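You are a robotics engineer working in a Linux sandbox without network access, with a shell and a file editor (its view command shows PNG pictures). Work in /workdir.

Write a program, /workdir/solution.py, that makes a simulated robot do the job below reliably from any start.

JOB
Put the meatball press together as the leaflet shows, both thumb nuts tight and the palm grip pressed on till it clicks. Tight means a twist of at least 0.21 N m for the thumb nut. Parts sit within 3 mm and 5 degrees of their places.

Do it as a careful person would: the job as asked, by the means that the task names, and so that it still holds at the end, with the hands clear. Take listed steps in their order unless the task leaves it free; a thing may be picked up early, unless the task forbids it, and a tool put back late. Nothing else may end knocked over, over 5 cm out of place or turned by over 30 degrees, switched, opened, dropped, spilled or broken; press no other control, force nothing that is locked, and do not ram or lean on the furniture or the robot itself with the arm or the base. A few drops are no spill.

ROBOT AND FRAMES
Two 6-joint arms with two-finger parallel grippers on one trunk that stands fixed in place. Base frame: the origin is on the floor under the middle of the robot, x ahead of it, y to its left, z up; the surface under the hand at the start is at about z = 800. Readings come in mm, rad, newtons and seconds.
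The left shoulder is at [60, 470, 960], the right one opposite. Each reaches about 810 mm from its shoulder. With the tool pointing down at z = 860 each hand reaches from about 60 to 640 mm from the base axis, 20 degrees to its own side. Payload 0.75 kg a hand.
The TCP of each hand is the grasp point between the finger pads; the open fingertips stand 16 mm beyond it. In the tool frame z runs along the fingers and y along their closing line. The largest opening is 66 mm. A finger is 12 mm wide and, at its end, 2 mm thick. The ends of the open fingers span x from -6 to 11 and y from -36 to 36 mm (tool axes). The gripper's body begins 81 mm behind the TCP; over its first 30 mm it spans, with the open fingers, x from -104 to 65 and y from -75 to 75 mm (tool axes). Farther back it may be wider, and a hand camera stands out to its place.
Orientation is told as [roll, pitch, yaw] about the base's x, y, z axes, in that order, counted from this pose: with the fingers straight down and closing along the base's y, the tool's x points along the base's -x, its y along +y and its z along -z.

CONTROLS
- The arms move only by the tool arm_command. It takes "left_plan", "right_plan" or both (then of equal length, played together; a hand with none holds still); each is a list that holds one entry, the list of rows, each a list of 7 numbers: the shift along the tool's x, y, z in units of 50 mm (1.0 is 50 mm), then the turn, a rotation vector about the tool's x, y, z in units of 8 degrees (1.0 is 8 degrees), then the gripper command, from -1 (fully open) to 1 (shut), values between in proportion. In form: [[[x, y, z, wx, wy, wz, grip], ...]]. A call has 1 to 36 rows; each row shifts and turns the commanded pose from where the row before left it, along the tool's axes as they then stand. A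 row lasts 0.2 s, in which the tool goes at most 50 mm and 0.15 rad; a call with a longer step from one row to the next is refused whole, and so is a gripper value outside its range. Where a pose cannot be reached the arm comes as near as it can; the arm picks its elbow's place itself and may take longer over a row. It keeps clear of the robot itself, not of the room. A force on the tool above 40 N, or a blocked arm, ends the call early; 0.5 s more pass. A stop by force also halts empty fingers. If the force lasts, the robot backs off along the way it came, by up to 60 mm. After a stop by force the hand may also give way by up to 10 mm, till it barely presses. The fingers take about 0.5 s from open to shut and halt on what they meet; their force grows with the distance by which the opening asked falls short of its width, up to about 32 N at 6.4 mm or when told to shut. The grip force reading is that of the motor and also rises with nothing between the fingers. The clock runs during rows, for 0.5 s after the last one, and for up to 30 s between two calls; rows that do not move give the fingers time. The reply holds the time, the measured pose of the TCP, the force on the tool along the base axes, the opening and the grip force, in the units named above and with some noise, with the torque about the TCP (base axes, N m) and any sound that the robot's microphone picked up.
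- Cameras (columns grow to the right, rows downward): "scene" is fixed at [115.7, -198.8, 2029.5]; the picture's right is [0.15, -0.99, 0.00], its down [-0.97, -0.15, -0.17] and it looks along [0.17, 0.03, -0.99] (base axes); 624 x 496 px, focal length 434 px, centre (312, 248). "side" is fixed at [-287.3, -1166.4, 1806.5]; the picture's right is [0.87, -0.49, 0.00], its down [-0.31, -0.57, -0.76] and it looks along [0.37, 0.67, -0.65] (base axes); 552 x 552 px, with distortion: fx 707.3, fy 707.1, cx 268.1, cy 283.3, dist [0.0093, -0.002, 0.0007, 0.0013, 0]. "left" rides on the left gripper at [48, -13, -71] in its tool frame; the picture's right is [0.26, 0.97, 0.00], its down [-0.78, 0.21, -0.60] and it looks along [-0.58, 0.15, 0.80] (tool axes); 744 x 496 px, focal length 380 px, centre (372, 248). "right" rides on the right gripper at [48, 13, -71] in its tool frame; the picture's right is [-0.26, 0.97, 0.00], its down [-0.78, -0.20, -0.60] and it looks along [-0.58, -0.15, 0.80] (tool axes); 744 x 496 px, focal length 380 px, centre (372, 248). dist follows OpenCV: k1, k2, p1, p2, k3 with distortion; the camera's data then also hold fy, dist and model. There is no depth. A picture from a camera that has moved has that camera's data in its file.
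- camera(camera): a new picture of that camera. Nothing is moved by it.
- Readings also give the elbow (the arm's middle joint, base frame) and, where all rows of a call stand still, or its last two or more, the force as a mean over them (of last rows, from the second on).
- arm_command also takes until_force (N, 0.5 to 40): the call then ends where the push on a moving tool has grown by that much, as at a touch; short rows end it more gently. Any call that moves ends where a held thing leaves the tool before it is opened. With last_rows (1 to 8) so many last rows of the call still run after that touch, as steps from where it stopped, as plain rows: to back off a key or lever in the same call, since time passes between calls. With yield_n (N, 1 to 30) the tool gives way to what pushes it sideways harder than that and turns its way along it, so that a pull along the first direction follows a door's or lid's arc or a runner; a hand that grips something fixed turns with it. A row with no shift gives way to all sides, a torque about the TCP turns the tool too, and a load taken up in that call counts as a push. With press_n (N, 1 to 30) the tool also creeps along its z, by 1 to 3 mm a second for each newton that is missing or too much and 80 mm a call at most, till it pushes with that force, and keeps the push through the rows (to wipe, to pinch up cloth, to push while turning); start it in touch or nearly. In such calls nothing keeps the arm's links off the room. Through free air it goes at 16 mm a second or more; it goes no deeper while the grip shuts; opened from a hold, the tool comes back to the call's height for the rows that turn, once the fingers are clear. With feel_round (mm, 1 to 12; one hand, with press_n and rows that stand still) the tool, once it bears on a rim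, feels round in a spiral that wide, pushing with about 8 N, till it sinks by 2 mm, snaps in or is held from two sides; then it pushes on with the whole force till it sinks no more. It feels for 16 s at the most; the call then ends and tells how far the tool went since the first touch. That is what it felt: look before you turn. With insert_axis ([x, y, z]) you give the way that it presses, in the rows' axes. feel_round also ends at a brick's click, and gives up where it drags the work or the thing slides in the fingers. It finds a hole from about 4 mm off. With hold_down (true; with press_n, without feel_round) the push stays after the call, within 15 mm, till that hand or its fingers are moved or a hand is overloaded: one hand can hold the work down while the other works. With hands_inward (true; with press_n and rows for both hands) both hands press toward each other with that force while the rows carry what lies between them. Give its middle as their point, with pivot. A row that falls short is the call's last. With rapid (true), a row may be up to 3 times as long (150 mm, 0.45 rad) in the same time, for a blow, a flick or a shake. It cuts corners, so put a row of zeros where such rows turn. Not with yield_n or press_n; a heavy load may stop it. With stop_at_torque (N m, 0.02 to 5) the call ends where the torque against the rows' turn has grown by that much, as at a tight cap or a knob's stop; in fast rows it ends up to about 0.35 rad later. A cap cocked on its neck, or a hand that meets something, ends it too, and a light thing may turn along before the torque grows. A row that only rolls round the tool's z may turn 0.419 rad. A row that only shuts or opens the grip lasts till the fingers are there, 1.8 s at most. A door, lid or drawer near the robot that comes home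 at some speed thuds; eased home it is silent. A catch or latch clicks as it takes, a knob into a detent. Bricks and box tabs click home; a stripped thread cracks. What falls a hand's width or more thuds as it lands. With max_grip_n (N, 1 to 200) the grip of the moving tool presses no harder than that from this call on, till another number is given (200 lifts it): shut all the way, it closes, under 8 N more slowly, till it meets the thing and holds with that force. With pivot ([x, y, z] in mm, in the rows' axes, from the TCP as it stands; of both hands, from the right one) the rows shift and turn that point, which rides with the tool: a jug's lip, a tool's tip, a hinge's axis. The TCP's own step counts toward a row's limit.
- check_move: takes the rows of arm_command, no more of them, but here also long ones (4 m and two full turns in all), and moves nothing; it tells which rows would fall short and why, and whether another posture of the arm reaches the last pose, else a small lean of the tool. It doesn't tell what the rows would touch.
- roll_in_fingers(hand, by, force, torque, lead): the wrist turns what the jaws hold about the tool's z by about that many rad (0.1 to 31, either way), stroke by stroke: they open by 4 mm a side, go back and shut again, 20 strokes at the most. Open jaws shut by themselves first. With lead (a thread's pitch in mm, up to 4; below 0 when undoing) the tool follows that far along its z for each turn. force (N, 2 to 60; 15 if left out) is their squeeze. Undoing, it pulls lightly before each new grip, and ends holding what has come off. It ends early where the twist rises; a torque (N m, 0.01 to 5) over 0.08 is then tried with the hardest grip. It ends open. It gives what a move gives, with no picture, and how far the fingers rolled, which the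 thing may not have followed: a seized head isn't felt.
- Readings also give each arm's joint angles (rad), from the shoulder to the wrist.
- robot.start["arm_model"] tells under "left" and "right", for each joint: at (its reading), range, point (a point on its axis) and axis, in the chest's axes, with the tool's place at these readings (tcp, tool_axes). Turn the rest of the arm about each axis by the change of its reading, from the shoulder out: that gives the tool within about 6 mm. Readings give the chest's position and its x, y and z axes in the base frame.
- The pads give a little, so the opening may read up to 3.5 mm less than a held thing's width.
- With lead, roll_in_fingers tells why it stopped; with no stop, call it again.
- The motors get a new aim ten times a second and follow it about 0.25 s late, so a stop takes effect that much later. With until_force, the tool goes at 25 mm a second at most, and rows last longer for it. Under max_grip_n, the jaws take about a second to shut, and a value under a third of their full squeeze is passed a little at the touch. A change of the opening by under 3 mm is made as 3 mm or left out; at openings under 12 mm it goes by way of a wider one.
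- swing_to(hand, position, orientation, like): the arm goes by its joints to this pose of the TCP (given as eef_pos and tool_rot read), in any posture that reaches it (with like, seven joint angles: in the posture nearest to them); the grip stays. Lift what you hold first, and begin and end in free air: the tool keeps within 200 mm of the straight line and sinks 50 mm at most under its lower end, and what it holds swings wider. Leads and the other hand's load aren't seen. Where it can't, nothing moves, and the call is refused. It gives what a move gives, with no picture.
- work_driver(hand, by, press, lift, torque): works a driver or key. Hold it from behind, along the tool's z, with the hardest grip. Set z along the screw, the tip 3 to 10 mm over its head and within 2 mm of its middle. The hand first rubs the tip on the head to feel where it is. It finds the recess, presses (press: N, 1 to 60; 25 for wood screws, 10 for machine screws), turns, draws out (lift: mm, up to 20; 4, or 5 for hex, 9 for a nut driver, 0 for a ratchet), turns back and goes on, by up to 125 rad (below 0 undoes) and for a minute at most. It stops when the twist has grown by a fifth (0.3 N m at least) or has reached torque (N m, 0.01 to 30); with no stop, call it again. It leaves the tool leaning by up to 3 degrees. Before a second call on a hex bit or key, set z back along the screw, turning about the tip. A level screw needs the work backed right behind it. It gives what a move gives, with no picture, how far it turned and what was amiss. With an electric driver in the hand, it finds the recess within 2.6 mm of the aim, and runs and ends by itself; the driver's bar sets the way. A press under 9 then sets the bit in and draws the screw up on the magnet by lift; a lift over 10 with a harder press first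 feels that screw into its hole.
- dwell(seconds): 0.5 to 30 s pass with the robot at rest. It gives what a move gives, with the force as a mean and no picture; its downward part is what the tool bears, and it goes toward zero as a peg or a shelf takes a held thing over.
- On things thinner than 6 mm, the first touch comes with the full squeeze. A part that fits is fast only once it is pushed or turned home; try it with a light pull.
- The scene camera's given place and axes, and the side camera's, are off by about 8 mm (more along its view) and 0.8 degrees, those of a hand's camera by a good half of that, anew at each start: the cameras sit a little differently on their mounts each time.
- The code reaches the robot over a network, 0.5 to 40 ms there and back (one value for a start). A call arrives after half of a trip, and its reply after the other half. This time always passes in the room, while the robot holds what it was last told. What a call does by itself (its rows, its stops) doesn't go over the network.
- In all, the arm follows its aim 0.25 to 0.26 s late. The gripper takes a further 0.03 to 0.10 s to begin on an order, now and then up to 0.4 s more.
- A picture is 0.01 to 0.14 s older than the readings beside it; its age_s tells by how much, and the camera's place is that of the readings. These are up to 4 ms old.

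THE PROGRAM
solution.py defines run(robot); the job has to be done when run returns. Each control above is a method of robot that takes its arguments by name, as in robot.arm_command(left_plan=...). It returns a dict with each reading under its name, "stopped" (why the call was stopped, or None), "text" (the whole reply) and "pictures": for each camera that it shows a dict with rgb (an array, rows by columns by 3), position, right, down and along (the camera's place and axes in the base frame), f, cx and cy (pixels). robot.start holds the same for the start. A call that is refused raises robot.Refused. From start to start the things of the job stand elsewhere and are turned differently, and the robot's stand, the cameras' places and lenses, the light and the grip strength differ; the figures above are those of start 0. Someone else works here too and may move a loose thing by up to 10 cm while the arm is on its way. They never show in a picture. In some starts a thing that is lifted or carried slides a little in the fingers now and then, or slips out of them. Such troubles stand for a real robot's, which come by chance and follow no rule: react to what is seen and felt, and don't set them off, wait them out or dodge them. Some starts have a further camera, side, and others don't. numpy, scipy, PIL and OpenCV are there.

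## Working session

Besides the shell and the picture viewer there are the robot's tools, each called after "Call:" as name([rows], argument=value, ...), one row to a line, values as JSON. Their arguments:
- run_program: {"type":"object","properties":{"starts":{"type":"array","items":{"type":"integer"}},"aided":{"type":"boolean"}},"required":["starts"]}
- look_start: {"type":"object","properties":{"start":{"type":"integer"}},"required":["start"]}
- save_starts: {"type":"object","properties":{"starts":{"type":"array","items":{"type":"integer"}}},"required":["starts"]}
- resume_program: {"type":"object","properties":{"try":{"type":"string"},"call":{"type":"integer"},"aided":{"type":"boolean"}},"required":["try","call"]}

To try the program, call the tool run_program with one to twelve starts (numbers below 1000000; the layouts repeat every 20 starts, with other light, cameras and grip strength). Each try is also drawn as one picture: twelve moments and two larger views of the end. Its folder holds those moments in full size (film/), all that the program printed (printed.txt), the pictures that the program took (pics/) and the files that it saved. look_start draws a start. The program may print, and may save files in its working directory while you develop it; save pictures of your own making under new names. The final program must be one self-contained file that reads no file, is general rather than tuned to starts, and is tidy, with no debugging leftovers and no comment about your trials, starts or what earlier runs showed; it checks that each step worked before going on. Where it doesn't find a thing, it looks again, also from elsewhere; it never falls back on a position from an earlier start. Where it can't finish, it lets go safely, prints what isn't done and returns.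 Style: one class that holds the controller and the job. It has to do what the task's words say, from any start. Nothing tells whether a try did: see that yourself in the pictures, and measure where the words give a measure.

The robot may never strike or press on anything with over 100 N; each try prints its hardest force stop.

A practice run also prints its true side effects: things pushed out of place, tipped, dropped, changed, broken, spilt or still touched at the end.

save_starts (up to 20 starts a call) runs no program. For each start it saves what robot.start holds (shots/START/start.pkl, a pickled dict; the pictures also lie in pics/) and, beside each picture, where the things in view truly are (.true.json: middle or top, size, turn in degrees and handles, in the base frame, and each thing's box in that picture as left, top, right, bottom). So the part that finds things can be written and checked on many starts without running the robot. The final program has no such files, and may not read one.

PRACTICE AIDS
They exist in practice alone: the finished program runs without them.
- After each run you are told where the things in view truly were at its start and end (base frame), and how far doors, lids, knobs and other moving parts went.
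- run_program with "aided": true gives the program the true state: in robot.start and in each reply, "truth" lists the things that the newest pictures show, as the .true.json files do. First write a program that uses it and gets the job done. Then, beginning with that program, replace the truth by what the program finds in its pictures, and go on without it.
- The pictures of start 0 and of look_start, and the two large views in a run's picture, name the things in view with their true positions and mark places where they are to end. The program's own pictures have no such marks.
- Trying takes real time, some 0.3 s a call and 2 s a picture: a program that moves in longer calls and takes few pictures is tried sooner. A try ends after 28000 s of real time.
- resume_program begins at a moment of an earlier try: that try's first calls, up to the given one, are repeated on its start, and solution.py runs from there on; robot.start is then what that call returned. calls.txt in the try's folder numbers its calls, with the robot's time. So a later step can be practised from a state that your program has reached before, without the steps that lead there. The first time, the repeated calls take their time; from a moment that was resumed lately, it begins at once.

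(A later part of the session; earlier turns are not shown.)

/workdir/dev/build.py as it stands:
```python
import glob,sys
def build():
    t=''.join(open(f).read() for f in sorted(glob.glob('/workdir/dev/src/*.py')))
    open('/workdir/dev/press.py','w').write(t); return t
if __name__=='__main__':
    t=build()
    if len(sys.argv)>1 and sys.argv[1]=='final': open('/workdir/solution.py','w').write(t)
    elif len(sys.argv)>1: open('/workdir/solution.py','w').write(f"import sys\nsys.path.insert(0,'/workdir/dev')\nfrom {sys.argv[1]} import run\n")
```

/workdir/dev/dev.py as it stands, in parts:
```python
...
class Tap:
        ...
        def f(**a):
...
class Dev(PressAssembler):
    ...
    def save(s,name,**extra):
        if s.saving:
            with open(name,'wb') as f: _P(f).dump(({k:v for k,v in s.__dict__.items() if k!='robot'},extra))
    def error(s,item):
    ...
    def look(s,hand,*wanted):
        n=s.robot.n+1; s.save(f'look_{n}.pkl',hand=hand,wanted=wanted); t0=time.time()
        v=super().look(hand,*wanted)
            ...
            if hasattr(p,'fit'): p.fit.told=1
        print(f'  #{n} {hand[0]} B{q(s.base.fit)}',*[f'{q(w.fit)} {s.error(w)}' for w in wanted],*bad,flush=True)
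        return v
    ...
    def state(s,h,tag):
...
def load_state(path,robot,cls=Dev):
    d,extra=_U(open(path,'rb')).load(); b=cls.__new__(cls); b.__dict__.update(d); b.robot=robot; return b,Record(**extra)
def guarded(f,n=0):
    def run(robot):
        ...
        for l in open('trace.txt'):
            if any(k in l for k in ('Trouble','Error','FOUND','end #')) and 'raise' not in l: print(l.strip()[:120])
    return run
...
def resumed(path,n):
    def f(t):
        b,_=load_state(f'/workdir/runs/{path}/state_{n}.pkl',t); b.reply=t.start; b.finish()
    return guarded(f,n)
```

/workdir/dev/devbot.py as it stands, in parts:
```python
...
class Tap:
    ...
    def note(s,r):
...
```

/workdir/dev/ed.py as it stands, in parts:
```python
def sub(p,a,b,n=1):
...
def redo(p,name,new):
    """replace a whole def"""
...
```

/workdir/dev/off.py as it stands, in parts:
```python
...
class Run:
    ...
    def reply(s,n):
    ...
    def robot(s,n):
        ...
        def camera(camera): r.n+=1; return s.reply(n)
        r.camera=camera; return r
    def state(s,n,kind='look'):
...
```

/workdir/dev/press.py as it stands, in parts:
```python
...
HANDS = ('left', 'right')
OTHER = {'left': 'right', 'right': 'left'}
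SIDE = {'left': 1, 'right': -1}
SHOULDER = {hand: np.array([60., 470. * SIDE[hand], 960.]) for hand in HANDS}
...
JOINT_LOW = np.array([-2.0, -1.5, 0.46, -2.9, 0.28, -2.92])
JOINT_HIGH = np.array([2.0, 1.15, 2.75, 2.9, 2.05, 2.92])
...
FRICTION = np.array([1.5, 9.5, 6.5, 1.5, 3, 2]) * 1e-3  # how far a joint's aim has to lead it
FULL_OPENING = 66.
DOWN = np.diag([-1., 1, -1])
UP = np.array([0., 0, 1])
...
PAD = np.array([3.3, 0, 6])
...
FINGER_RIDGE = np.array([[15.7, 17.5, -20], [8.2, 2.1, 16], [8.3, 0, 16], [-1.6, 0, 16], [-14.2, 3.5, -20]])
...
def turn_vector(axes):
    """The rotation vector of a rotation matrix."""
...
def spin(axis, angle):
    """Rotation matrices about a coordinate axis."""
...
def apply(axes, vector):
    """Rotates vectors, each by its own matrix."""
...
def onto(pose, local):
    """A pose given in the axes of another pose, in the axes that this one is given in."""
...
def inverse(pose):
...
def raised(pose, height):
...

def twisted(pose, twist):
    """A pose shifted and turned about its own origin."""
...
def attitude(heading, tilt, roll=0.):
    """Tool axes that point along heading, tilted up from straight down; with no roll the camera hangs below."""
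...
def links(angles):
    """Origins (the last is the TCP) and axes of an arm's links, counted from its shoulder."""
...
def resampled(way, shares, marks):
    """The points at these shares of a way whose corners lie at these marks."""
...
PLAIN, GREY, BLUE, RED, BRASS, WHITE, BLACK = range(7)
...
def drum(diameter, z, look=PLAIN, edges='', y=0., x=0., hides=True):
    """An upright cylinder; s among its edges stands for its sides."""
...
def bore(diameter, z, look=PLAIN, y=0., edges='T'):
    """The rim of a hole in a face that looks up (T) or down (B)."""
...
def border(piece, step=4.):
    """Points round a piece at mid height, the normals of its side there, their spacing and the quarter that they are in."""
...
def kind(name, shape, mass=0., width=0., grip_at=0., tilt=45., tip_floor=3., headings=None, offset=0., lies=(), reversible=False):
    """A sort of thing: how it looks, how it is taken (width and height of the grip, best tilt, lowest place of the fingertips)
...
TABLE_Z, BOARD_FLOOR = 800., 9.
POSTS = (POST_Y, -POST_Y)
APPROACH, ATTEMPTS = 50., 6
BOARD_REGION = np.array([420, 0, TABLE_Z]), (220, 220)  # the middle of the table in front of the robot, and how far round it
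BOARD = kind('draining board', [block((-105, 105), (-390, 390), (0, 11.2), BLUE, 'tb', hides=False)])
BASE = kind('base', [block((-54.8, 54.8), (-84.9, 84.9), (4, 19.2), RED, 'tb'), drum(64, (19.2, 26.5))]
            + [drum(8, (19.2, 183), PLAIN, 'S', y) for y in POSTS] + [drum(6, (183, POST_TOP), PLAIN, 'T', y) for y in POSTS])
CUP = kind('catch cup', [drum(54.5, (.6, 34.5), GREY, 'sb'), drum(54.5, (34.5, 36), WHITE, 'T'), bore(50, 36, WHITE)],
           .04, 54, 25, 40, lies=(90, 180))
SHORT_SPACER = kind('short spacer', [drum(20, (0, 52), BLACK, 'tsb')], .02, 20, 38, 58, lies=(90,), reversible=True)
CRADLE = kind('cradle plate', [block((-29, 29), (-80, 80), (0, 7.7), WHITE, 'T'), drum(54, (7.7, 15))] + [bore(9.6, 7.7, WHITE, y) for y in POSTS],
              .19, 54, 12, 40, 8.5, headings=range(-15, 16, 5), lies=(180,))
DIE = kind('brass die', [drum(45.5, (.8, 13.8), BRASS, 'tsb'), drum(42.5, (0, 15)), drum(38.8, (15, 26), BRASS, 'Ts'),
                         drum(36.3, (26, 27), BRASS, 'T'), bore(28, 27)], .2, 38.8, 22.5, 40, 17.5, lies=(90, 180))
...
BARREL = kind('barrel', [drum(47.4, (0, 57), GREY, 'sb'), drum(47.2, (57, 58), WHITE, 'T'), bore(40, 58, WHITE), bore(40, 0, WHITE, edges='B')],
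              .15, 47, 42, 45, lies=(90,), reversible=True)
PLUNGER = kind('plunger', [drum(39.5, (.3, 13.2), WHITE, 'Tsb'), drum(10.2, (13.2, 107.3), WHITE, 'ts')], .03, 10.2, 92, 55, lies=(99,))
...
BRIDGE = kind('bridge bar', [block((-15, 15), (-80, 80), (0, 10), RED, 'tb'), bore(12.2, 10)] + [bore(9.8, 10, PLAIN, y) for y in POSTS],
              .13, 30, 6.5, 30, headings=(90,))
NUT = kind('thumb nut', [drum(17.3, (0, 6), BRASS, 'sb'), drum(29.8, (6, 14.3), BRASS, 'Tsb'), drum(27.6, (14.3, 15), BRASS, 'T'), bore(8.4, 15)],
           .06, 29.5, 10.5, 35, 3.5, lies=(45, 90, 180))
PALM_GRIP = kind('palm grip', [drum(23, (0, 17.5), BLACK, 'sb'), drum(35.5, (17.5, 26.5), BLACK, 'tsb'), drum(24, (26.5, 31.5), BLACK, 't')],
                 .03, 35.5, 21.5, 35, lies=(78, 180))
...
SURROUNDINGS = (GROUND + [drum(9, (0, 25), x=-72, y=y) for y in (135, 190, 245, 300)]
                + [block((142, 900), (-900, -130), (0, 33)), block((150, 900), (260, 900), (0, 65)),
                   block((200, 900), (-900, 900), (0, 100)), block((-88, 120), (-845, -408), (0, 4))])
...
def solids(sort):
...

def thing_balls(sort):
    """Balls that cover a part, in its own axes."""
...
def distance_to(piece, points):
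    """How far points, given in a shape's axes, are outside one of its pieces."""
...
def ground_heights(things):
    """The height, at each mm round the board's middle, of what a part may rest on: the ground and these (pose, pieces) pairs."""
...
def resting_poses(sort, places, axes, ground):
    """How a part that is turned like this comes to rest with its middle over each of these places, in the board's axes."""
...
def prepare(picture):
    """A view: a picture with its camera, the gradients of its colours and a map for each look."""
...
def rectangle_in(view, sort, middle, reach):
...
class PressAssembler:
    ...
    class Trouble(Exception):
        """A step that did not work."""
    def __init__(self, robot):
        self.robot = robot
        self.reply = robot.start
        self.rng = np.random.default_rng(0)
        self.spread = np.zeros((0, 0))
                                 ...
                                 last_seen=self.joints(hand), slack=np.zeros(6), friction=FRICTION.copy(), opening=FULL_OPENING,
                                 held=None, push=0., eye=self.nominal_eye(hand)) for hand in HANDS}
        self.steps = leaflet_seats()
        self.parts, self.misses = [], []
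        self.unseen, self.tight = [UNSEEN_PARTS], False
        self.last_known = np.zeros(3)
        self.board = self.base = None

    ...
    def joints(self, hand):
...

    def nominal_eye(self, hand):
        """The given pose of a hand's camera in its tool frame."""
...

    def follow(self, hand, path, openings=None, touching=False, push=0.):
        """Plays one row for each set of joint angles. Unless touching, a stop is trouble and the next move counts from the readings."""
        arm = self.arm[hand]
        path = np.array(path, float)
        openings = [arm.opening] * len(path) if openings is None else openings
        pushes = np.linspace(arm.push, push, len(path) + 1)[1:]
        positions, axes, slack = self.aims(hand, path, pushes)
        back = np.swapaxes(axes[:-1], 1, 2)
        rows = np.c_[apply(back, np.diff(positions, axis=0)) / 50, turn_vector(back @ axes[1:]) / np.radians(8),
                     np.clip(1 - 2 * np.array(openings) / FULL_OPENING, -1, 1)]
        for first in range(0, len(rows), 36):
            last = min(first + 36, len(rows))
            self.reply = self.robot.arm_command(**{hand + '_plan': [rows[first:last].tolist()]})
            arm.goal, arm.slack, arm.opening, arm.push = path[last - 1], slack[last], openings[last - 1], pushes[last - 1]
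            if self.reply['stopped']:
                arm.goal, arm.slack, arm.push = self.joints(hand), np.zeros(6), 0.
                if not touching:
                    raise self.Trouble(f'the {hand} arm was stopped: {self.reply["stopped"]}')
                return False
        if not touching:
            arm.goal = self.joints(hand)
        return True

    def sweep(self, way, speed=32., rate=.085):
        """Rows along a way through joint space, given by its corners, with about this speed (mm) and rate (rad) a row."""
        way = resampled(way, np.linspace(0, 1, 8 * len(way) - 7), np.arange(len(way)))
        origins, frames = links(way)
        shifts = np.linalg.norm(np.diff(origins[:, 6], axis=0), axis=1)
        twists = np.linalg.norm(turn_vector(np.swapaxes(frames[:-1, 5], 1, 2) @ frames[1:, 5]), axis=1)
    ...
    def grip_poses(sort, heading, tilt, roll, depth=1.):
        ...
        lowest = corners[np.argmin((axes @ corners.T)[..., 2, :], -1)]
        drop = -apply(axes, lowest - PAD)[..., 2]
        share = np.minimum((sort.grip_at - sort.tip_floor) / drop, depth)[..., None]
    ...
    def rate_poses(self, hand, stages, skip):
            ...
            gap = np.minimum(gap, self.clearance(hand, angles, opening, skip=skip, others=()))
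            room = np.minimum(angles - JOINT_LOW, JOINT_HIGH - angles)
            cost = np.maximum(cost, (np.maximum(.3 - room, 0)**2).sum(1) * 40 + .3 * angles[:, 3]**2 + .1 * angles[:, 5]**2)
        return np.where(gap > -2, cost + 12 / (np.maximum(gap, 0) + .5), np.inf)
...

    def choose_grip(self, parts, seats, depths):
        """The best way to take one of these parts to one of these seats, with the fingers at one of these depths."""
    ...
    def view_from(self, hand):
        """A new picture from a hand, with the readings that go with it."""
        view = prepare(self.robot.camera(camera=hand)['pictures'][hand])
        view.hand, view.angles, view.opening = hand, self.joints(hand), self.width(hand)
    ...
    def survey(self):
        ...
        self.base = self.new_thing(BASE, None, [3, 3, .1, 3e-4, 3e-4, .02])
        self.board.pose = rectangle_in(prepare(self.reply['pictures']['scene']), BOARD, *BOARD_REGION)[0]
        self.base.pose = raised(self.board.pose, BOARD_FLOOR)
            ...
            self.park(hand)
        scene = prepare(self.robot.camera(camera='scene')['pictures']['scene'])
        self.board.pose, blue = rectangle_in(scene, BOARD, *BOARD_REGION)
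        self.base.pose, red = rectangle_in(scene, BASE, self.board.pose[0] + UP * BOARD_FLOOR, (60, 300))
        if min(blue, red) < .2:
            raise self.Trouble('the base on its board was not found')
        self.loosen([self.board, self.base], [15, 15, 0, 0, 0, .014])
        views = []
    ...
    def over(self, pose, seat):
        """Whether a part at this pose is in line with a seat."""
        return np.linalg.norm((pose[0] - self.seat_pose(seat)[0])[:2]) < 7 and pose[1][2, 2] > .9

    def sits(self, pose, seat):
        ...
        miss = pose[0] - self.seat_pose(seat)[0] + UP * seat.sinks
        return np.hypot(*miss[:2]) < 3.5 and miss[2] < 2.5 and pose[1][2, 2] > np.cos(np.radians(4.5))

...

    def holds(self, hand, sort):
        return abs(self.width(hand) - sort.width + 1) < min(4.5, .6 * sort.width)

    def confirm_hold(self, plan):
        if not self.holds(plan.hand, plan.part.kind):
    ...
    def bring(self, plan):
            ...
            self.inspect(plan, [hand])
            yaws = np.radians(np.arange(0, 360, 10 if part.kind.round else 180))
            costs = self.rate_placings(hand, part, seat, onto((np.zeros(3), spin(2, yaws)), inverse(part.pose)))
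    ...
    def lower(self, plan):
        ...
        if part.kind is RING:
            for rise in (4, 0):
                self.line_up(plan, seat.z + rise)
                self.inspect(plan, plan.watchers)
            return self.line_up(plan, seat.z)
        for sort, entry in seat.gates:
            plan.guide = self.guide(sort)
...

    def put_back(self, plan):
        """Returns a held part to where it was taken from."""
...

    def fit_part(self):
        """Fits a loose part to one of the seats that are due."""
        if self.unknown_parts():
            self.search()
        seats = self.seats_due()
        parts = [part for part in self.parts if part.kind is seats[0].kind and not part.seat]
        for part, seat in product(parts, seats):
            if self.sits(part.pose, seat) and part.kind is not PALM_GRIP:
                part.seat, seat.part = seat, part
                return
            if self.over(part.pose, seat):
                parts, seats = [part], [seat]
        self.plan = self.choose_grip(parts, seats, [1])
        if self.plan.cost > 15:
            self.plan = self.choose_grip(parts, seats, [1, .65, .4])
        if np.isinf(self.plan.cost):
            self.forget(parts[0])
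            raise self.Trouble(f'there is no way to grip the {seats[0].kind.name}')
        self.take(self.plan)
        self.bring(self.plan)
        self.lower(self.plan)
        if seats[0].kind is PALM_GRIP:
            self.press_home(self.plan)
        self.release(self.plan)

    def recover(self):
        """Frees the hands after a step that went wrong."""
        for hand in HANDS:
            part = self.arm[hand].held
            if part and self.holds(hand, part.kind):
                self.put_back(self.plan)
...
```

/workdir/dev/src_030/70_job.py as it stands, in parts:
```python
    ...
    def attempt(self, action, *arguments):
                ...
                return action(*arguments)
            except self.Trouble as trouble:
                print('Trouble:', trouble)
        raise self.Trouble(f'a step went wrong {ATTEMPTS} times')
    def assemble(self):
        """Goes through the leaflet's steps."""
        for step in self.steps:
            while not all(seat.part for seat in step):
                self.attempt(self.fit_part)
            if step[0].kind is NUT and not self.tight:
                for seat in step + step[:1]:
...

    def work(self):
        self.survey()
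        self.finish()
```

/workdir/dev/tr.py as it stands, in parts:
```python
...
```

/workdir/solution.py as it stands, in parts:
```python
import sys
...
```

```bash
cd /workdir/dev; export OPENBLAS_NUM_THREADS=1; grep -E "^==|Trouble" ../runs/030_start19/trace.txt | cut -c1-150; python3 tr.py 030_start19 68 100; grep -h "^==" ../runs/030_start3/trace.txt | cut -c1-70
```

```text
== catch cup left (-100,50,0) y0 cost 5.2 #33 t50 real 212
== short spacer left (-110,55,0) y62 cost 4.2 #66 t127 real 300
== short spacer left (60,55,0) y-62 cost 7.9 #116 t194 real 397
Trouble: the short spacer cannot be fitted as it lies in the fingers
== short spacer left (60,55,0) y-62 cost 7.9 #132 t224 real 432
Trouble: the short spacer cannot be fitted as it lies in the fingers
== short spacer left (60,55,0) y-62 cost 7.9 #146 t241 real 456
== cradle plate left (-10,55,0) y0 cost 7.5 #193 t293 real 543
  #70 l B34/30/s1 68/45/s2 at(-16.5,317.9,26) e(-1.5,-1.1,0) t0/0 long spacer:3/2/s0!
  #73 l B39/27/s2 76/48/s7 at(-16.4,318.8,26.3) e(-1.4,-0.2,0.3) t0/0
  #76 l B52/25/s0 81/37/s0 at(-15.8,318.5,68.7) e(-0.8,-0.5,0.7) t1/0
  #79 r B42/105/s0 51/26/s1 at(-0.8,60.1,225.2) e(1.2,0.1,1.2) t1/1
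  #80 l B42/18/s3 46/21/s4 at(-1.9,59.8,224.9) e(0.1,-0.2,0.9) t1/1
  #89 r B42/106/s1 57/29/s0 at(0.7,61.8,219.1) e(0.7,0.8,0.1) t0/1
  #90 l B43/18/s0 49/23/s2 at(0.6,61.7,219) e(0.6,0.7,0) t0/1
  #99 wiggle 0 to 179: 179.9 F(2.8,-0.6,2.5) w18.7
  #100 r B44/105/s1 60/29/s0 at(-1.1,61.8,205.9) e(-0.1,-0.2,-0.1) t0/1
== catch cup left (-100,50,0) y0 cost 5.4 #33 t52 real 221
== short spacer right (-10,55,0) y62 cost 4.2 #73 t141 real 332
== short spacer left (70,55,0) y-62 cost 9.8 #112 t198 real 420
== cradle plate left (-5,55,0) y0 cost 6.9 #159 t268 real 543
== brass die right (60,35,0) y0 cost 2.6 #214 t353 real 713
== seal ring right (80,20,0) y0 cost 3.6 #246 t398 real 784
== barrel right (-80,45,0) y0 cost 2.8 #302 t467 real 914
== plunger right (120,50,0) y0 cost 2.9 #342 t527 real 1018
== long spacer left (40,50,0) y62 cost 3.8 #381 t582 real 1104
== long spacer left (-100,70,0) y-62 cost 11.3 #435 t648 real 1217
== bridge bar left (-90,55,0) y0 cost 9.1 #487 t720 real 1328
== thumb nut right (-10,35,0) y-62 cost 5.1 #550 t794 real 1494
== thumb nut right (-70,40,0) y62 cost 6.2 #587 t844 real 1550
== tighten y62.0 #619 real 1612
== tighten y-62.0 #869 real 2589
== tighten y62.0 #1059 real 3446
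== palm grip right (-70,35,0) y0 cost 2.8 #1073 t1680 real 3478
```

```bash
cd /workdir/dev; export OPENBLAS_NUM_THREADS=1; for d in ../runs/028* ../runs/029* ../runs/030*; do f=$d/trace.txt; [ -f $f ] || f=$d/printed.txt; echo $(basename $d) $(grep -c "^==" $f); grep -E "STOPPED|HEARD|Trouble|FOUND" $f | grep -v -E "snap|Trouble: the (left|right) arm" | cut -c1-130; done
```

```text
028_start8 5
Trouble: there is no way to grip the seal ring
Trouble: there is no way to grip the seal ring
Trouble: there is no way to grip the seal ring
Trouble: there is no way to grip the seal ring
    raise self.Trouble(f'there is no way to grip the {seats[0].kind.name}')
press.PressAssembler.Trouble: there is no way to grip the seal ring
029_start0 4
  #173 STOPPED stopped in row 8 (left hand): the force on the tool passed its limit at 52 N (the readings are from after the stop)
  #174 STOPPED stopped in row 8 (left hand): the force on the tool passed its limit at 49 N (the readings are from after the stop)
  #175 STOPPED stopped in row 8 (left hand): the force on the tool passed its limit at 48 N (the readings are from after the stop)
Trouble: the cradle plate sticks above its seat
    raise self.Trouble(f'the {plan.part.kind.name} sticks above its seat')
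press.PressAssembler.Trouble: the cradle plate sticks above its seat
    raise self.Trouble(f'a place is out of the {hand} arm\'s reach')
press.PressAssembler.Trouble: a place is out of the left arm's reach
029_start1 20
  #175 STOPPED stopped in row 9 (left hand): the force on the tool passed its limit at 49 N (the readings are from after the stop)
  #176 STOPPED stopped in row 9 (left hand): the force on the tool passed its limit at 47 N (the readings are from after the stop)
  #177 STOPPED stopped in row 9 (left hand): the force on the tool passed its limit at 44 N (the readings are from after the stop)
Trouble: the cradle plate sticks above its seat
Trouble: the seal ring cannot be fitted as it lies in the fingers
Trouble: the barrel is not where it was
029_start3 11
Trouble: the seal ring cannot be fitted as it lies in the fingers
Trouble: the barrel does not go on
Trouble: the barrel does not go on
Trouble: the barrel does not go on
Trouble: the barrel does not go on
    raise self.Trouble(f'the {plan.part.kind.name} does not go on')
press.PressAssembler.Trouble: the barrel does not go on
029_start8 11
  #178 STOPPED stopped in row 1 (right hand): the force on the tool passed its limit at 40 N (the readings are from after the stop
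  #361 STOPPED stopped in row 10 (left hand): the held thing left the tool; the commanded pose is now the measured one
Trouble: there is no way to grip the bridge bar
Trouble: there is no way to grip the bridge bar
Trouble: there is no way to grip the bridge bar
    raise self.Trouble(f'there is no way to grip the {seats[0].kind.name}')
press.PressAssembler.Trouble: there is no way to grip the bridge bar
030_start0 12
  FOUND thumb nut 0.36 at(-90.4,-87.2,12) e(-0.4,-0.2,5) t175/0
030_start16 18
  #277 STOPPED stopped in row 2 (right hand): the force on the tool passed its limit at 40 N (the readings are from after the stop
030_start19 6
Trouble: the short spacer cannot be fitted as it lies in the fingers
Trouble: the short spacer cannot be fitted as it lies in the fingers
030_start3 17
030_start5 18
  #171 STOPPED stopped in row 7 (left hand): the held thing left the tool; the commanded pose is now the measured one
  FOUND cradle plate 0.76 at(62.9,206.7,16) e(0.9,0.7,1) t0/0
030_start8 12
  FOUND thumb nut 0.22 at(118.7,-233.8,4.8) e(1.7,0.2,3.8) t152/23
```

```bash
cd /workdir/dev; export OPENBLAS_NUM_THREADS=1; cat > /tmp/e.py <<'E'
import sys; sys.path.insert(0,'/workdir/dev')
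from ed import *
sub('00',"FULL_OPENING = 66.","CREEP_TIME = 12.  # s in which a resting joint makes up most of that lead\nFULL_OPENING = 66.")
sub('10',"held=None, push=0.,","held=None, push=0., free=True,")
sub('10',"self.parts, self.misses = [], []","self.parts, self.misses, self.tried = [], [], []")
sub('10',"self.board = self.base = None","self.board = self.base = self.plan = None")
sub('20','''    def nominal_eye(''','''    def note(self, reply):
        """Takes in new readings. An arm that stands free creeps towards its aim, so its next move counts from them."""
        left = np.exp((self.reply['time'] - reply['time']) / CREEP_TIME)
        self.reply = reply
        for hand, arm in self.arm.items():
            if arm.free:
                arm.goal, arm.slack = self.joints(hand), arm.slack * left

    def rest(self):
        self.note(self.robot.dwell(seconds=.5))

    def nominal_eye(''')
redo('20','follow','''
    def follow(self, hand, path, openings=None, touching=False, push=0.):
        """Plays one row for each set of joint angles. Unless touching, a stop is trouble and the next move counts from the readings."""
        arm = self.arm[hand]
        path = np.array(path, float)
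        openings = [arm.opening] * len(path) if openings is None else openings
        pushes = np.linspace(arm.push, push, len(path) + 1)[1:]
        positions, axes, slack = self.aims(hand, path, pushes)
        back = np.swapaxes(axes[:-1], 1, 2)
        shifts, turns = apply(back, np.diff(positions, axis=0)), turn_vector(back @ axes[1:])
        if np.linalg.norm(shifts, axis=1).max() > 49 or np.linalg.norm(turns, axis=1).max() > .147:
            halves = resampled(np.vstack([arm.goal, path]), np.linspace(0, 1, 2 * len(path) + 1)[1:], np.arange(len(path) + 1))
            return self.follow(hand, halves, np.repeat(openings, 2), touching, push)
        rows = np.c_[shifts / 50, turns / np.radians(8), np.clip(1 - 2 * np.array(openings) / FULL_OPENING, -1, 1)]
        arm.free = False
        for first in range(0, len(rows), 36):
            last = min(first + 36, len(rows))
            self.note(self.robot.arm_command(**{hand + '_plan': [rows[first:last].tolist()]}))
            arm.goal, arm.slack, arm.opening, arm.push = path[last - 1], slack[last], openings[last - 1], pushes[last - 1]
            if self.reply['stopped']:
                arm.goal, arm.slack, arm.push = self.joints(hand), np.zeros(6), 0.
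                if not touching:
                    raise self.Trouble(f'the {hand} arm was stopped: {self.reply["stopped"]}')
                return False
        if not touching:
            arm.goal, arm.free = self.joints(hand), True
        return True
''')
sub('20',"speed=32., rate=.085","speed=30., rate=.085")
redo('20','settle','''
    def settle(self, hand, pose, points=((0, 0, 0),), across=.5, along=1.5):
        """Corrects the tool's pose until these points (tool frame) are in place, level and in height; lets up where it is blocked."""
        arm, target, in_vain = self.arm[hand], self.reach(hand, pose), np.zeros(6)
        self.rest()
        for _ in range(8):
            if (self.miss(hand, pose, points) < [across, along]).all():
                break
            before, slack = self.joints(hand), arm.slack
            self.follow(hand, np.vstack([self.sweep([arm.goal, target], 10.), target]))
            in_vain += target - arm.goal
            if np.linalg.norm(links(target + in_vain)[0][6] - links(target)[0][6]) > 16:
                self.follow(hand, self.sweep([arm.goal, arm.goal - in_vain], 10.))
                break
            reversed_ = (slack * arm.slack < -.8) & (np.abs(target - before) > 2e-3) & np.isin(range(6), (1, 2))
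            arm.friction = np.clip(arm.friction + .15 * (target - arm.goal) * arm.slack * reversed_, .6 * FRICTION, 1.5 * FRICTION)
''')
sub('40','''        view = prepare(self.robot.camera(camera=hand)''','''        self.rest()
        view = prepare(self.robot.camera(camera=hand)''')
# reach margins
sub('30','''            room = np.minimum(angles - JOINT_LOW, JOINT_HIGH - angles)
            cost = np.maximum(cost, (np.maximum(.3 - room, 0)**2).sum(1) * 40 + .3 * angles[:, 3]**2 + .1 * angles[:, 5]**2)''',
'''            room = np.minimum(np.minimum((angles - JOINT_LOW) * [1, 1, .4, 1, 1, 1], JOINT_HIGH - angles), .3)
            cramped = (40 * (.3 - room)**2 + .5 * (.33 / (room + .03) - 1)**2).sum(1)
            cost = np.maximum(cost, cramped + .3 * angles[:, 3]**2 + .1 * angles[:, 5]**2)''')
sub('30',"drop = -apply(axes, lowest - PAD)[..., 2]","drop = np.maximum(apply(axes, PAD - lowest)[..., 2], 1)")
redo('30','choose_grip','''
    def grip_choices(self, sort, depths, tilts):
        """All grips on a sort of part at these depths and tilts (degrees); the heading changes fastest."""
        headings = np.arange(-180, 180, 10) if sort.headings is None else np.r_[sort.headings, np.add(sort.headings, 180)]
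        depth, roll, tilt, heading = (grid.ravel() for grid in np.meshgrid(depths, (0, 180), tilts, headings, indexing='ij'))
        return Record(poses=self.grip_poses(sort, *np.radians([heading, tilt, roll]), depth), count=len(headings), cost=roll / 180 + 6 * (1 - depth))

    def novelty(self, hand, grips):
        """A cost for grips that are like those which have been tried in vain."""
        return sum(2.5 * (np.abs(grips[1][:, 2, 2] - plan.grip[1][2, 2]) < .06) + 2.5 * (grips[1][..., 2] @ plan.grip[1][:, 2] > .95)
                   for plan in self.tried if plan.hand == hand)

    def choose_grip(self, parts, seats, depths):
        """The best way to take one of these parts to one of these seats, with the fingers at one of these depths."""
        sort = parts[0].kind
        choices = self.grip_choices(sort, depths, np.arange(0, 76, 5))
        grips = choices.poses
        liking = choices.cost + ((lean_of(grips[1] @ DOWN) - sort.tilt) / 12)**2
        stances = [(part, part.pose) for part in parts]
        stances += [(part, onto(pose, flipped(sort))) for part, pose in stances if sort.reversible and lean_of(pose[1]) > 45]
        best = Record(cost=np.inf)
        for hand in HANDS:
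            picks = [self.rate_picks(hand, part, pose, grips) for part, pose in stances]
            for seat in seats if np.isfinite(picks).any() else ():
                placing = self.rate_placings(hand, parts[0], seat, grips)
                if sort.round:
                    placing = np.repeat(placing.reshape(-1, choices.count).min(1), choices.count)
                else:
                    placing = np.repeat(placing.reshape(-1, 2, choices.count // 2).min(1, keepdims=True), 2, 1).ravel()
                for (part, pose), picking in zip(stances, picks):
                    cost = picking + placing + liking + self.novelty(hand, grips)
                    i = np.argmin(cost)
                    if cost[i] < best.cost:
                        best = Record(cost=cost[i], hand=hand, part=part, origin=pose, seat=seat, grip=(grips[0][i], grips[1][i]))
        return best

    def choose_any_grip(self, part, seat):
        """The best way to take a part that cannot go straight to its seat: from its top side, else from its underside."""
        sort = part.kind
        widest = max(solids(sort), key=lambda piece: piece.half[0])
        underside = Record(**{**vars(sort), 'grip_at': sort.height - widest.centre[2], 'tip_floor': 2})
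        best = Record(cost=np.inf)
        for hand, (side, frame) in product(HANDS, ((sort, (np.zeros(3), np.eye(3))), (underside, flipped(sort)))[:1 + (180 in sort.lies)]):
            choices = self.grip_choices(side, [1, .65, .4], np.arange(0, 101, 10))
            grips = onto(frame, choices.poses)
            cost = (self.rate_picks(hand, part, part.pose, grips) + choices.cost + self.novelty(hand, grips)
                    + np.maximum(lean_of(grips[1] @ DOWN) - 45, 0) / 3)
            i = np.argmin(cost)
            if cost[i] < best.cost:
                best = Record(cost=cost[i], hand=hand, part=part, origin=part.pose, seat=seat, grip=(grips[0][i], grips[1][i]))
        return best

    def choose_resting_place(self, hand):
        """The tool's pose that sets its part down on a free stretch of the board, as upright as can be."""
        part = self.arm[hand].held
        spots = np.array([(x, y * SIDE[hand], 14.) for x in range(-40, 71, 10) for y in range(140, 341, 10)])
        room = np.min([distance_to(piece, spots) for piece in SURROUNDINGS[2:]], 0)
        spots = self.board.pose[0] + spots @ self.board.pose[1].T
        for item in [self.base] + [other for other in self.parts if not other.hand]:
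            room = np.minimum(room, np.min([distance_to(piece, (spots - item.pose[0]) @ item.pose[1]) for piece in solids(item.kind)], 0) / 1.5)
        spot = spots[np.argmax(np.minimum(room, 50) - np.abs(np.linalg.norm(spots - SHOULDER[hand], axis=1) - 480) / 20)]
        rise, heading, tilt, roll = (grid.ravel() for grid in np.meshgrid([1, 8, 16], range(0, 360, 10), range(0, 71, 5), (0, 180)))
        axes = attitude(*np.radians([heading, tilt, roll]))
        rims = np.vstack([border(piece)[0] + UP * end * piece.half[2] for piece in solids(part.kind) for end in (-1, 1)])
        positions = spot - apply(axes, part.pose[0] + part.pose[1] @ part.kind.middle)
        positions[:, 2] = self.base.pose[0][2] + rise - (axes[:, 2] @ (part.pose[0] + rims @ part.pose[1].T).T).min(1)
        stages = [(positions - back * axes[..., 2], axes, min(part.kind.width + 9, FULL_OPENING)) for back in (0, 30)]
        cost = self.rate_poses(hand, stages + [(positions + UP * 35, axes, part.kind.width)], ()) + lean_of(axes @ part.pose[1]) / 2 + rise / 3
        if np.isinf(cost.min()):
            raise self.Trouble(f'there is no room for the {part.kind.name}')
        return positions[cost.argmin()], axes[cost.argmin()]
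''')
sub('05','''def twisted(''','''def lean_of(axes):
    """How many degrees the z axis is off the vertical."""
    return np.degrees(np.arccos(np.clip(axes[..., 2, 2], -1, 1)))


def twisted(''')
sub('07','''def thing_balls(''','''def flipped(sort):
    """A part's pose upside down in the same room, in its own axes."""
    return 2 * sort.middle, spin(1, np.pi)


def thing_balls(''')
sub('07',"drum(54.5, (.6, 34.5), GREY, 'sb')","drum(54.5, (.6, 34.5), GREY, 'sb')")
sub('07',"[drum(17.3, (0, 6), BRASS, 'sb'), drum(29.8, (6, 14.3), BRASS, 'Tsb'), drum(27.6, (14.3, 15), BRASS, 'T'), bore(8.4, 15)],",
 "[drum(17.3, (0, 6), BRASS, 'sb'), drum(29.8, (6, 14.3), BRASS, 'Tsb'), drum(27.6, (14.3, 15), BRASS, 'T'), bore(8.4, 15),\n                         bore(8.4, 0, edges='B')],")
sub('45',"pose[1][2, 2] > .9","lean_of(pose[1]) < 25")
sub('45',"pose[1][2, 2] > np.cos(np.radians(4.5))","lean_of(pose[1]) < 4.5")
redo('50','holds','''
    def holds(self, hand, sort):
        return -min(5.5, .7 * sort.width) < self.width(hand) - sort.width < 8
''')
sub('50',"np.arange(0, 360, 10 if part.kind.round else 180)","np.arange(0, 360, 5 if part.kind.round else 180)")
sub('50','''            for rise in (4, 0):
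                self.line_up(plan, seat.z + rise)
                self.inspect(plan, plan.watchers)
            return self.line_up(plan, seat.z)
''','''            for rise in (4, 0, 0):
                fingertips = (FINGER_RIDGE[2:4] - part.pose[0]) @ part.pose[1][:, 2]
                self.line_up(plan, max(seat.z, seat.gates[0][1] + .7 - fingertips.min()) + rise)
                self.inspect(plan, plan.watchers)
            return
''')
sub('50','''            for rise in (4, 0, 0):
                fingertips = (FINGER_RIDGE[2:4] - part.pose[0]) @ part.pose[1][:, 2]
                self.line_up(plan, max(seat.z, seat.gates[0][1] + .7 - fingertips.min()) + rise)
                self.inspect(plan, plan.watchers)
            return
''','''            for rise, watchers in ((4, ()), (0, plan.watchers), (0, plan.watchers)):
                self.inspect(plan, watchers)
                fingertips = (FINGER_RIDGE[2:4] - part.pose[0]) @ part.pose[1][:, 2]
                self.line_up(plan, max(seat.z, seat.gates[0][1] + .7 - fingertips.min()) + rise)
            return
''')
redo('50','put_back','''
    def set_down(self, plan):
        """Lays a held part on a free stretch of the board, where it has to be found anew."""
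        hand, part = plan.hand, plan.part
        pose = self.choose_resting_place(hand)
        self.park(OTHER[hand])
        self.travel(hand, self.reach(hand, raised(pose, 35)))
        self.inspect(plan, [hand])
        self.slide(hand, pose, 5, touching=True)
        self.let_go(hand, self.pose_of(part), [2, 2, 1, .02, .02, .03])
        if lean_of(part.pose[1]) > 8:
            self.forget(part)

    def put_aside(self, plan):
        """Takes a held part off its guide and sets it down; if it was found there, it stays."""
        hand, part, seat = plan.hand, plan.part, plan.seat
        if self.over(plan.origin, seat) and len(self.tried) < 2:
            return self.let_go(hand, self.pose_of(part), [2, 2, 1, .02, .02, .03])
        clear = seat.z + seat.drop + 14 if self.over(self.pose_of(part), seat) else 45
        self.slide(hand, raised(self.tool_pose(hand), max(clear - self.height(part), 0)), 6)
        self.set_down(plan)
''')
redo('70','fit_part','''
    def fit_part(self):
        """Fits a loose part to one of the seats that are due; one that lies too awkwardly for that is first laid down anew."""
        if self.unknown_parts():
            self.search()
        seats = self.seats_due()
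        parts = [part for part in self.parts if part.kind is seats[0].kind and not part.seat]
        for part, seat in product(parts, seats):
            if self.sits(part.pose, seat) and part.kind is not PALM_GRIP:
                part.seat, seat.part = seat, part
                return
            if self.over(part.pose, seat):
                parts, seats = [part], [seat]
        plan = self.choose_grip(parts, seats, [1])
        if plan.cost > 15:
            plan = self.choose_grip(parts, seats, [1, .65, .4])
        awkward = plan.cost > 45
        if awkward:
            plan = min([plan, self.choose_any_grip(parts[0], seats[0])], key=lambda option: option.cost)
        if np.isinf(plan.cost):
            self.misses.append((parts[0].kind, parts[0].pose[0]))
            self.forget(parts[0])
            raise self.Trouble(f'there is no way to grip the {seats[0].kind.name}')
        self.take(plan)
        self.bring(plan)
        self.lower(plan)
        if seats[0].kind is PALM_GRIP:
            self.press_home(plan)
        self.release(plan)
''')
E
python3 /tmp/e.py; python3 build.py dev; grep -n "put_back" src/*
```

```text
src/70_job.py:38:                self.put_back(self.plan)
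```

```bash
cd /workdir/dev; export OPENBLAS_NUM_THREADS=1; cat > /tmp/e.py <<'E'
import sys; sys.path.insert(0,'/workdir/dev')
from ed import *
sub('10',"self.board = self.base = self.plan = None","self.board = self.base = None")
sub('10',"        self.reply = robot.start\n","        self.mishaps = self.Trouble, robot.Refused, np.linalg.LinAlgError\n        self.reply = robot.start\n")
sub('07',"APPROACH, ATTEMPTS = 50., 6","APPROACH, ATTEMPTS = 50., 8")
redo('50','put_aside','''
    def put_aside(self, plan):
        """Lifts a held part clear and lays it on a free stretch of the board; one that may topple there has to be found anew."""
        hand, part, seat = plan.hand, plan.part, plan.seat
        clear = seat.z + seat.drop + 14 if self.over(self.pose_of(part), seat) else 40
        if self.height(part) < clear - 8:
            self.slide(hand, raised(self.tool_pose(hand), clear - self.height(part)), 6)
        self.park(OTHER[hand])
        self.travel(hand, self.reach(hand, raised(self.choose_resting_place(hand), 35)))
        self.inspect(plan, [hand])
        self.slide(hand, raised(self.tool_pose(hand), self.base.pose[0][2] - self.lowest(part, self.tool_pose(hand))), 5, touching=True)
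        self.let_go(hand, self.pose_of(part), [2, 2, 1, .02, .02, .03])
        if lean_of(part.pose[1]) > 8:
            self.forget(part)
''')
redo('50','set_down','')
redo('50','put_aside','''
    def put_aside(self, plan):
        """Lifts a held part clear and lays it on a free stretch of the board; one that may topple there has to be found anew."""
        hand, part, seat = plan.hand, plan.part, plan.seat
        clear = seat.z + seat.drop + 14 if self.over(self.pose_of(part), seat) else 40
        if self.height(part) < clear - 8:
            self.slide(hand, raised(self.tool_pose(hand), clear - self.height(part)), 6)
        self.park(OTHER[hand])
        pose = self.choose_resting_place(hand)
        self.travel(hand, self.reach(hand, raised(pose, 35)))
        self.inspect(plan, [hand])
        self.slide(hand, pose, 5)
        self.settle(hand, pose, across=3, along=1.5)
        self.let_go(hand, self.pose_of(part), [2, 2, 1, .02, .02, .03])
        if lean_of(part.pose[1]) > 8:
            self.forget(part)
''')
sub('30',"np.meshgrid([1, 8, 16],","np.meshgrid([0, 7, 14],")
sub('70','''        awkward = plan.cost > 45
        if awkward:
''','''        if plan.cost > 45:
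''')
sub('70','''        self.take(plan)
''','''        self.tried.append(plan)
        self.take(plan)
''')
sub('70',"self.put_back(self.plan)","self.put_aside(self.tried[-1])")
sub('70',"except self.Trouble as trouble:\n                print('Trouble:', trouble)","except self.mishaps as trouble:\n                print('Trouble:', trouble)")
sub('70','''                self.attempt(self.fit_part)
''','''                self.tried = []
                self.attempt(self.fit_part)
''')
redo('70','finish','')
redo('70','work','''
    def work(self):
        """Does the job, clears the hands and tells what is not done."""
        for stages in (partial(self.attempt, self.survey), self.assemble), (partial(self.attempt, self.withdraw),):
            try:
                for stage in stages:
                    stage()
            except self.Trouble as trouble:
                print('Giving up:', trouble)
        undone = [f'fitting the {seat.kind.name}' for step in self.steps for seat in step if not seat.part]
        undone += ['tightening the thumb nuts'] * (not self.tight)
        print('Not done: ' + ', '.join(undone) if undone else 'The press is put together.')
''')
redo('70','work','''
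    def work(self):
        """Does the job, clears the hands and tells what is not done."""
        for stage in (self.assemble, partial(self.attempt, self.withdraw)):
            try:
                stage()
            except self.Trouble as trouble:
                print('Giving up:', trouble)
        undone = [f'fitting the {seat.kind.name}' for step in self.steps for seat in step if not seat.part]
        undone += ['tightening the thumb nuts'] * (not self.tight)
        print('Not done: ' + ', '.join(undone) if undone else 'The press is put together.')
''')
sub('70','''        """Goes through the leaflet's steps."""
''','''        """Finds the things and goes through the leaflet's steps."""
        self.attempt(self.survey)
''')
sub('45','''        scene = prepare(self.robot.camera(camera='scene')['pictures']['scene'])
        self.board.pose, blue = rectangle_in(scene, BOARD, *BOARD_REGION)
        self.base.pose, red = rectangle_in(scene, BASE, self.board.pose[0] + UP * BOARD_FLOOR, (60, 300))
        if min(blue, red) < .2:
            raise self.Trouble('the base on its board was not found')
''','''        for camera in [name for name in ('scene', 'side') if name in self.robot.start['pictures']]:
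            view = prepare(self.robot.camera(camera=camera)['pictures'][camera])
            board, blue = rectangle_in(view, BOARD, *BOARD_REGION)
            base, red = rectangle_in(view, BASE, board[0] + UP * BOARD_FLOOR, (60, 300))
            if min(blue, red) > .2:
                self.board.pose, self.base.pose = board, base
                break
        else:
            raise self.Trouble('the base on its board was not found')
''')
sub('45',"self.board.pose = rectangle_in(prepare(self.reply['pictures']['scene'])","self.board.pose = rectangle_in(prepare(self.robot.start['pictures']['scene'])")
# dev tools
D='/workdir/dev/dev.py'
sub(D,"n=s.robot.n+1; s.save(f'look_{n}.pkl'","n=s.robot.n+2; s.save(f'look_{n}.pkl'")
sub(D,"if k!='robot'}","if k not in ('robot','mishaps')}")
sub(D,"b.robot=robot; return","b.robot=robot; b.mishaps=b.Trouble,getattr(robot,'Refused',b.Trouble); return")
sub(D,"b.reply=t.start; b.finish()","b.reply=t.start; b.survey=lambda:None; b.work()")
sub(D,"if k not in ('robot','mishaps')}","if k not in ('robot','mishaps','survey')}")
sub(D,"('Trouble','Error','FOUND','end #')","('Trouble','Error','FOUND','end #','Giving','Not done','together','DROP')")
sub(D,"f'{q(w.fit)} {s.error(w)}' for w in wanted]","f'{q(w.fit)} {s.error(w)}' for w in wanted]")
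sub('/workdir/dev/off.py',"        r.camera=camera; return r","        r.camera=camera; r.n=n-2\n        def dwell(seconds): r.n+=1; return [e[3] for e in s.log if e[0]<n and 'time' in e[3]][-1]\n        r.dwell=dwell; return r")
E
python3 /tmp/e.py; python3 build.py dev; cat src/70_job.py; sed -n '/def let_go/,/def back_off/p' src/50_handling.py | head -60
```

```text
    # ------------------------------------------------------------ the job

    def fit_part(self):
        """Fits a loose part to one of the seats that are due; one that lies too awkwardly for that is first laid down anew."""
        if self.unknown_parts():
            self.search()
        seats = self.seats_due()
        parts = [part for part in self.parts if part.kind is seats[0].kind and not part.seat]
        for part, seat in product(parts, seats):
            if self.sits(part.pose, seat) and part.kind is not PALM_GRIP:
                part.seat, seat.part = seat, part
                return
            if self.over(part.pose, seat):
                parts, seats = [part], [seat]
        plan = self.choose_grip(parts, seats, [1])
        if plan.cost > 15:
            plan = self.choose_grip(parts, seats, [1, .65, .4])
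        if plan.cost > 45:
            plan = min([plan, self.choose_any_grip(parts[0], seats[0])], key=lambda option: option.cost)
        if np.isinf(plan.cost):
            self.misses.append((parts[0].kind, parts[0].pose[0]))
            self.forget(parts[0])
            raise self.Trouble(f'there is no way to grip the {seats[0].kind.name}')
        self.tried.append(plan)
        self.take(plan)
        self.bring(plan)
        self.lower(plan)
        if seats[0].kind is PALM_GRIP:
            self.press_home(plan)
        self.release(plan)

    def recover(self):
        """Frees the hands after a step that went wrong."""
        for hand in HANDS:
            part = self.arm[hand].held
            if part and self.holds(hand, part.kind):
                self.put_aside(self.tried[-1])
                continue
            if part:
                self.forget(part)
            if self.clearance(hand, self.joints(hand)[None], self.width(hand))[0] < 5:
                self.grip(hand, min(self.width(hand) + 10, FULL_OPENING))
                self.back_off(hand)

    def attempt(self, action, *arguments):
        """Does a step, and does it anew where it goes wrong."""
        for count in range(ATTEMPTS):
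            try:
                if count:
                    self.recover()
                return action(*arguments)
            except self.mishaps as trouble:
                print('Trouble:', trouble)
        raise self.Trouble(f'a step went wrong {ATTEMPTS} times')

    def assemble(self):
        """Finds the things and goes through the leaflet's steps."""
        self.attempt(self.survey)
        for step in self.steps:
            while not all(seat.part for seat in step):
                self.tried = []
                self.attempt(self.fit_part)
            if step[0].kind is NUT and not self.tight:
                for seat in step + step[:1]:
                    self.attempt(self.tighten, seat.part)
                self.tight = True

    def withdraw(self):
        """Sets down what a hand still holds, and takes both hands away."""
        self.recover()
        for hand in HANDS:
            self.park(hand)

    def work(self):
        """Does the job, clears the hands and tells what is not done."""
        for stage in (self.assemble, partial(self.attempt, self.withdraw)):
            try:
                stage()
            except self.Trouble as trouble:
                print('Giving up:', trouble)
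        undone = [f'fitting the {seat.kind.name}' for step in self.steps for seat in step if not seat.part]
        undone += ['tightening the thumb nuts'] * (not self.tight)
        print('Not done: ' + ', '.join(undone) if undone else 'The press is put together.')
    def let_go(self, hand, pose, spreads):
        """Opens the fingers round a part, which then has about this pose, and draws the hand back."""
        part = self.arm[hand].held
        self.relax(hand)
        self.grip(hand, min(part.kind.width + 9, FULL_OPENING), 3)
        self.arm[hand].held = part.hand = None
        self.reset(part, pose, spreads, self.base)
        self.back_off(hand)

    def release(self, plan):
        """Leaves a part on its seat, and looks whether it has stayed there."""
        part, seat = plan.part, plan.seat
        pose = self.seat_pose(seat)[0] - UP * seat.sinks, self.base.pose[1] @ spin(2, plan.yaw)
        self.let_go(plan.hand, pose, [.8, .8, .7, .01, .01, .008])
        part.seat = seat
        self.allow_for_touch()
        support = count = 0
        for hand in plan.watchers:
            self.look(hand, part)
            support, count = support + part.fit.support, count + part.fit.count
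        if support < .13 * (count - 30):
            self.forget(part)
            raise self.Trouble(f'the {part.kind.name} has not stayed on its seat')
        if not self.sits(part.pose, seat) and part.kind is not PALM_GRIP:
            part.seat = None
            raise self.Trouble(f'the {part.kind.name} is not down on its seat')
        seat.part = part

    def put_aside(self, plan):
        """Lifts a held part clear and lays it on a free stretch of the board; one that may topple there has to be found anew."""
        hand, part, seat = plan.hand, plan.part, plan.seat
        clear = seat.z + seat.drop + 14 if self.over(self.pose_of(part), seat) else 40
        if self.height(part) < clear - 8:
            self.slide(hand, raised(self.tool_pose(hand), clear - self.height(part)), 6)
        self.park(OTHER[hand])
        pose = self.choose_resting_place(hand)
        self.travel(hand, self.reach(hand, raised(pose, 35)))
        self.inspect(plan, [hand])
        self.slide(hand, pose, 5)
        self.settle(hand, pose, across=3, along=1.5)
        self.let_go(hand, self.pose_of(part), [2, 2, 1, .02, .02, .03])
        if lean_of(part.pose[1]) > 8:
            self.forget(part)

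    def back_off(self, hand):
```

```bash
cd /workdir/dev; export OPENBLAS_NUM_THREADS=1; cat >> dev.py <<'E'
class Clumsy(Dev):
    """drops parts on purpose in mid-carry"""
    share=.3
    def bring(s,plan):
        if not hasattr(s,'dice'): s.dice=np.random.default_rng(int(abs(sum(s.robot.start['left_eef_pos'])*10))); s.dropped=[]
        s.armed=plan.part.kind.name not in s.dropped and len(s.tried)==1 and s.dice.random()<s.share
        try: super().bring(plan)
        finally: s.armed=False
    def follow(s,hand,path,openings=None,touching=False,push=0.):
        a=s.arm[hand]
        if getattr(s,'armed',0) and a.held and len(path)>10:
            s.armed=False; k=int(s.dice.integers(1,len(path)-2)); sort=a.held.kind; s.dropped.append(sort.name)
            super().follow(hand,path[:k+2],[0]*k+[min(sort.width+10,66)]*2,True); z=s.height(a.held); s.grip(hand,min(sort.width+10,66),3); s.grip(hand,0,4)
            print(f'  DROP #{s.robot.n} {sort.name} row {k}/{len(path)} from {z:.0f} w{s.width(hand)}'); raise s.Trouble('injected')
        return super().follow(hand,path,openings,touching,push)
E
echo "from dev import *
run=guarded(lambda t:Clumsy(t).work())" > clumsy.py; python3 build.py clumsy; cat ../solution.py; cat > /tmp/a.py <<'E'
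from off import *
R=Run('030_start3'); ns=sorted(int(f.split('_')[-1][:-4]) for f in glob.glob(R.dir+'/state_*.pkl'))
b,e=R.state(ns[0],'state'); b.tried=[]
for a in b.arm.values(): a.free=True
for sort in (CUP,SHORT_SPACER,CRADLE,DIE,BARREL,PLUNGER,BRIDGE,NUT,PALM_GRIP):
    part=[p for p in b.parts if p.kind is sort][0]; seat=[s for st in b.steps for s in st if s.kind is sort][0]; keep=b.parts; b.parts=[part]; out=[]
    for lean in sort.lies:
        for yaw in (0,2,4):
            t0=time.time(); P,A=resting_poses(sort,np.array([[0.,200]]),spin(2,yaw)@spin(1,np.radians(lean)),ground_heights([])); part.pose=onto(b.board.pose,(P[0],A[0]))
            plan=b.choose_grip([part],[seat],[1,.65,.4]); s=f'{lean}/{yaw}: {plan.cost:.0f}'
            if plan.cost>45:
                plan=b.choose_any_grip(part,seat); s+=f' any {plan.cost:.0f}'
                if np.isfinite(plan.cost):
                    old=part.pose; part.pose=inverse(plan.grip); part.hand=plan.hand; b.arm[plan.hand].held=part
                    try: p=b.choose_resting_place(plan.hand); s+=f' lean {lean_of(p[1]@part.pose[1]):.0f}'
                    except b.Trouble as t: s+=' noroom'
                    part.hand=b.arm[plan.hand].held=None
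            out.append(s)
    print(sort.name,' | '.join(out),f'{time.time()-t0:.0f}s',flush=True); b.parts=keep
E
python3 - <<'E'
import sys; sys.path.insert(0,'/workdir/dev'); exec(open('/tmp/a.py').read())
E
```

```text
import sys
sys.path.insert(0,'/workdir/dev')
from clumsy import run
catch cup 90/0: 17 | 90/2: 6 | 90/4: 5 | 180/0: inf any 30 lean 60 | 180/2: inf any 30 lean 60 | 180/4: inf any 30 lean 60 2s
short spacer 90/0: 11 | 90/2: 11 | 90/4: 12 1s
cradle plate 180/0: inf any inf | 180/2: inf any 34 lean 65 | 180/4: inf any 34 lean 65 1s
brass die 90/0: 14 | 90/2: 5 | 90/4: 4 | 180/0: inf any 29 lean 60 | 180/2: inf any 29 lean 60 | 180/4: inf any 29 lean 60 2s
barrel 90/0: 6 | 90/2: 5 | 90/4: 5 1s
plunger 99/0: inf any 28 lean 30 | 99/2: 11 | 99/4: 10 1s
bridge bar  1s
thumb nut 45/0: 4 | 45/2: 4 | 45/4: 3 | 90/0: 24 | 90/2: 5 | 90/4: 5 | 180/0: inf any 34 lean 75 | 180/2: inf any 34 lean 75 | 180/4: inf any 34 lean 75 2s
palm grip 78/0: 14 | 78/2: 5 | 78/4: 5 | 180/0: inf any 34 lean 80 | 180/2: inf any 34 lean 80 | 180/4: inf any 34 lean 80 2s
```

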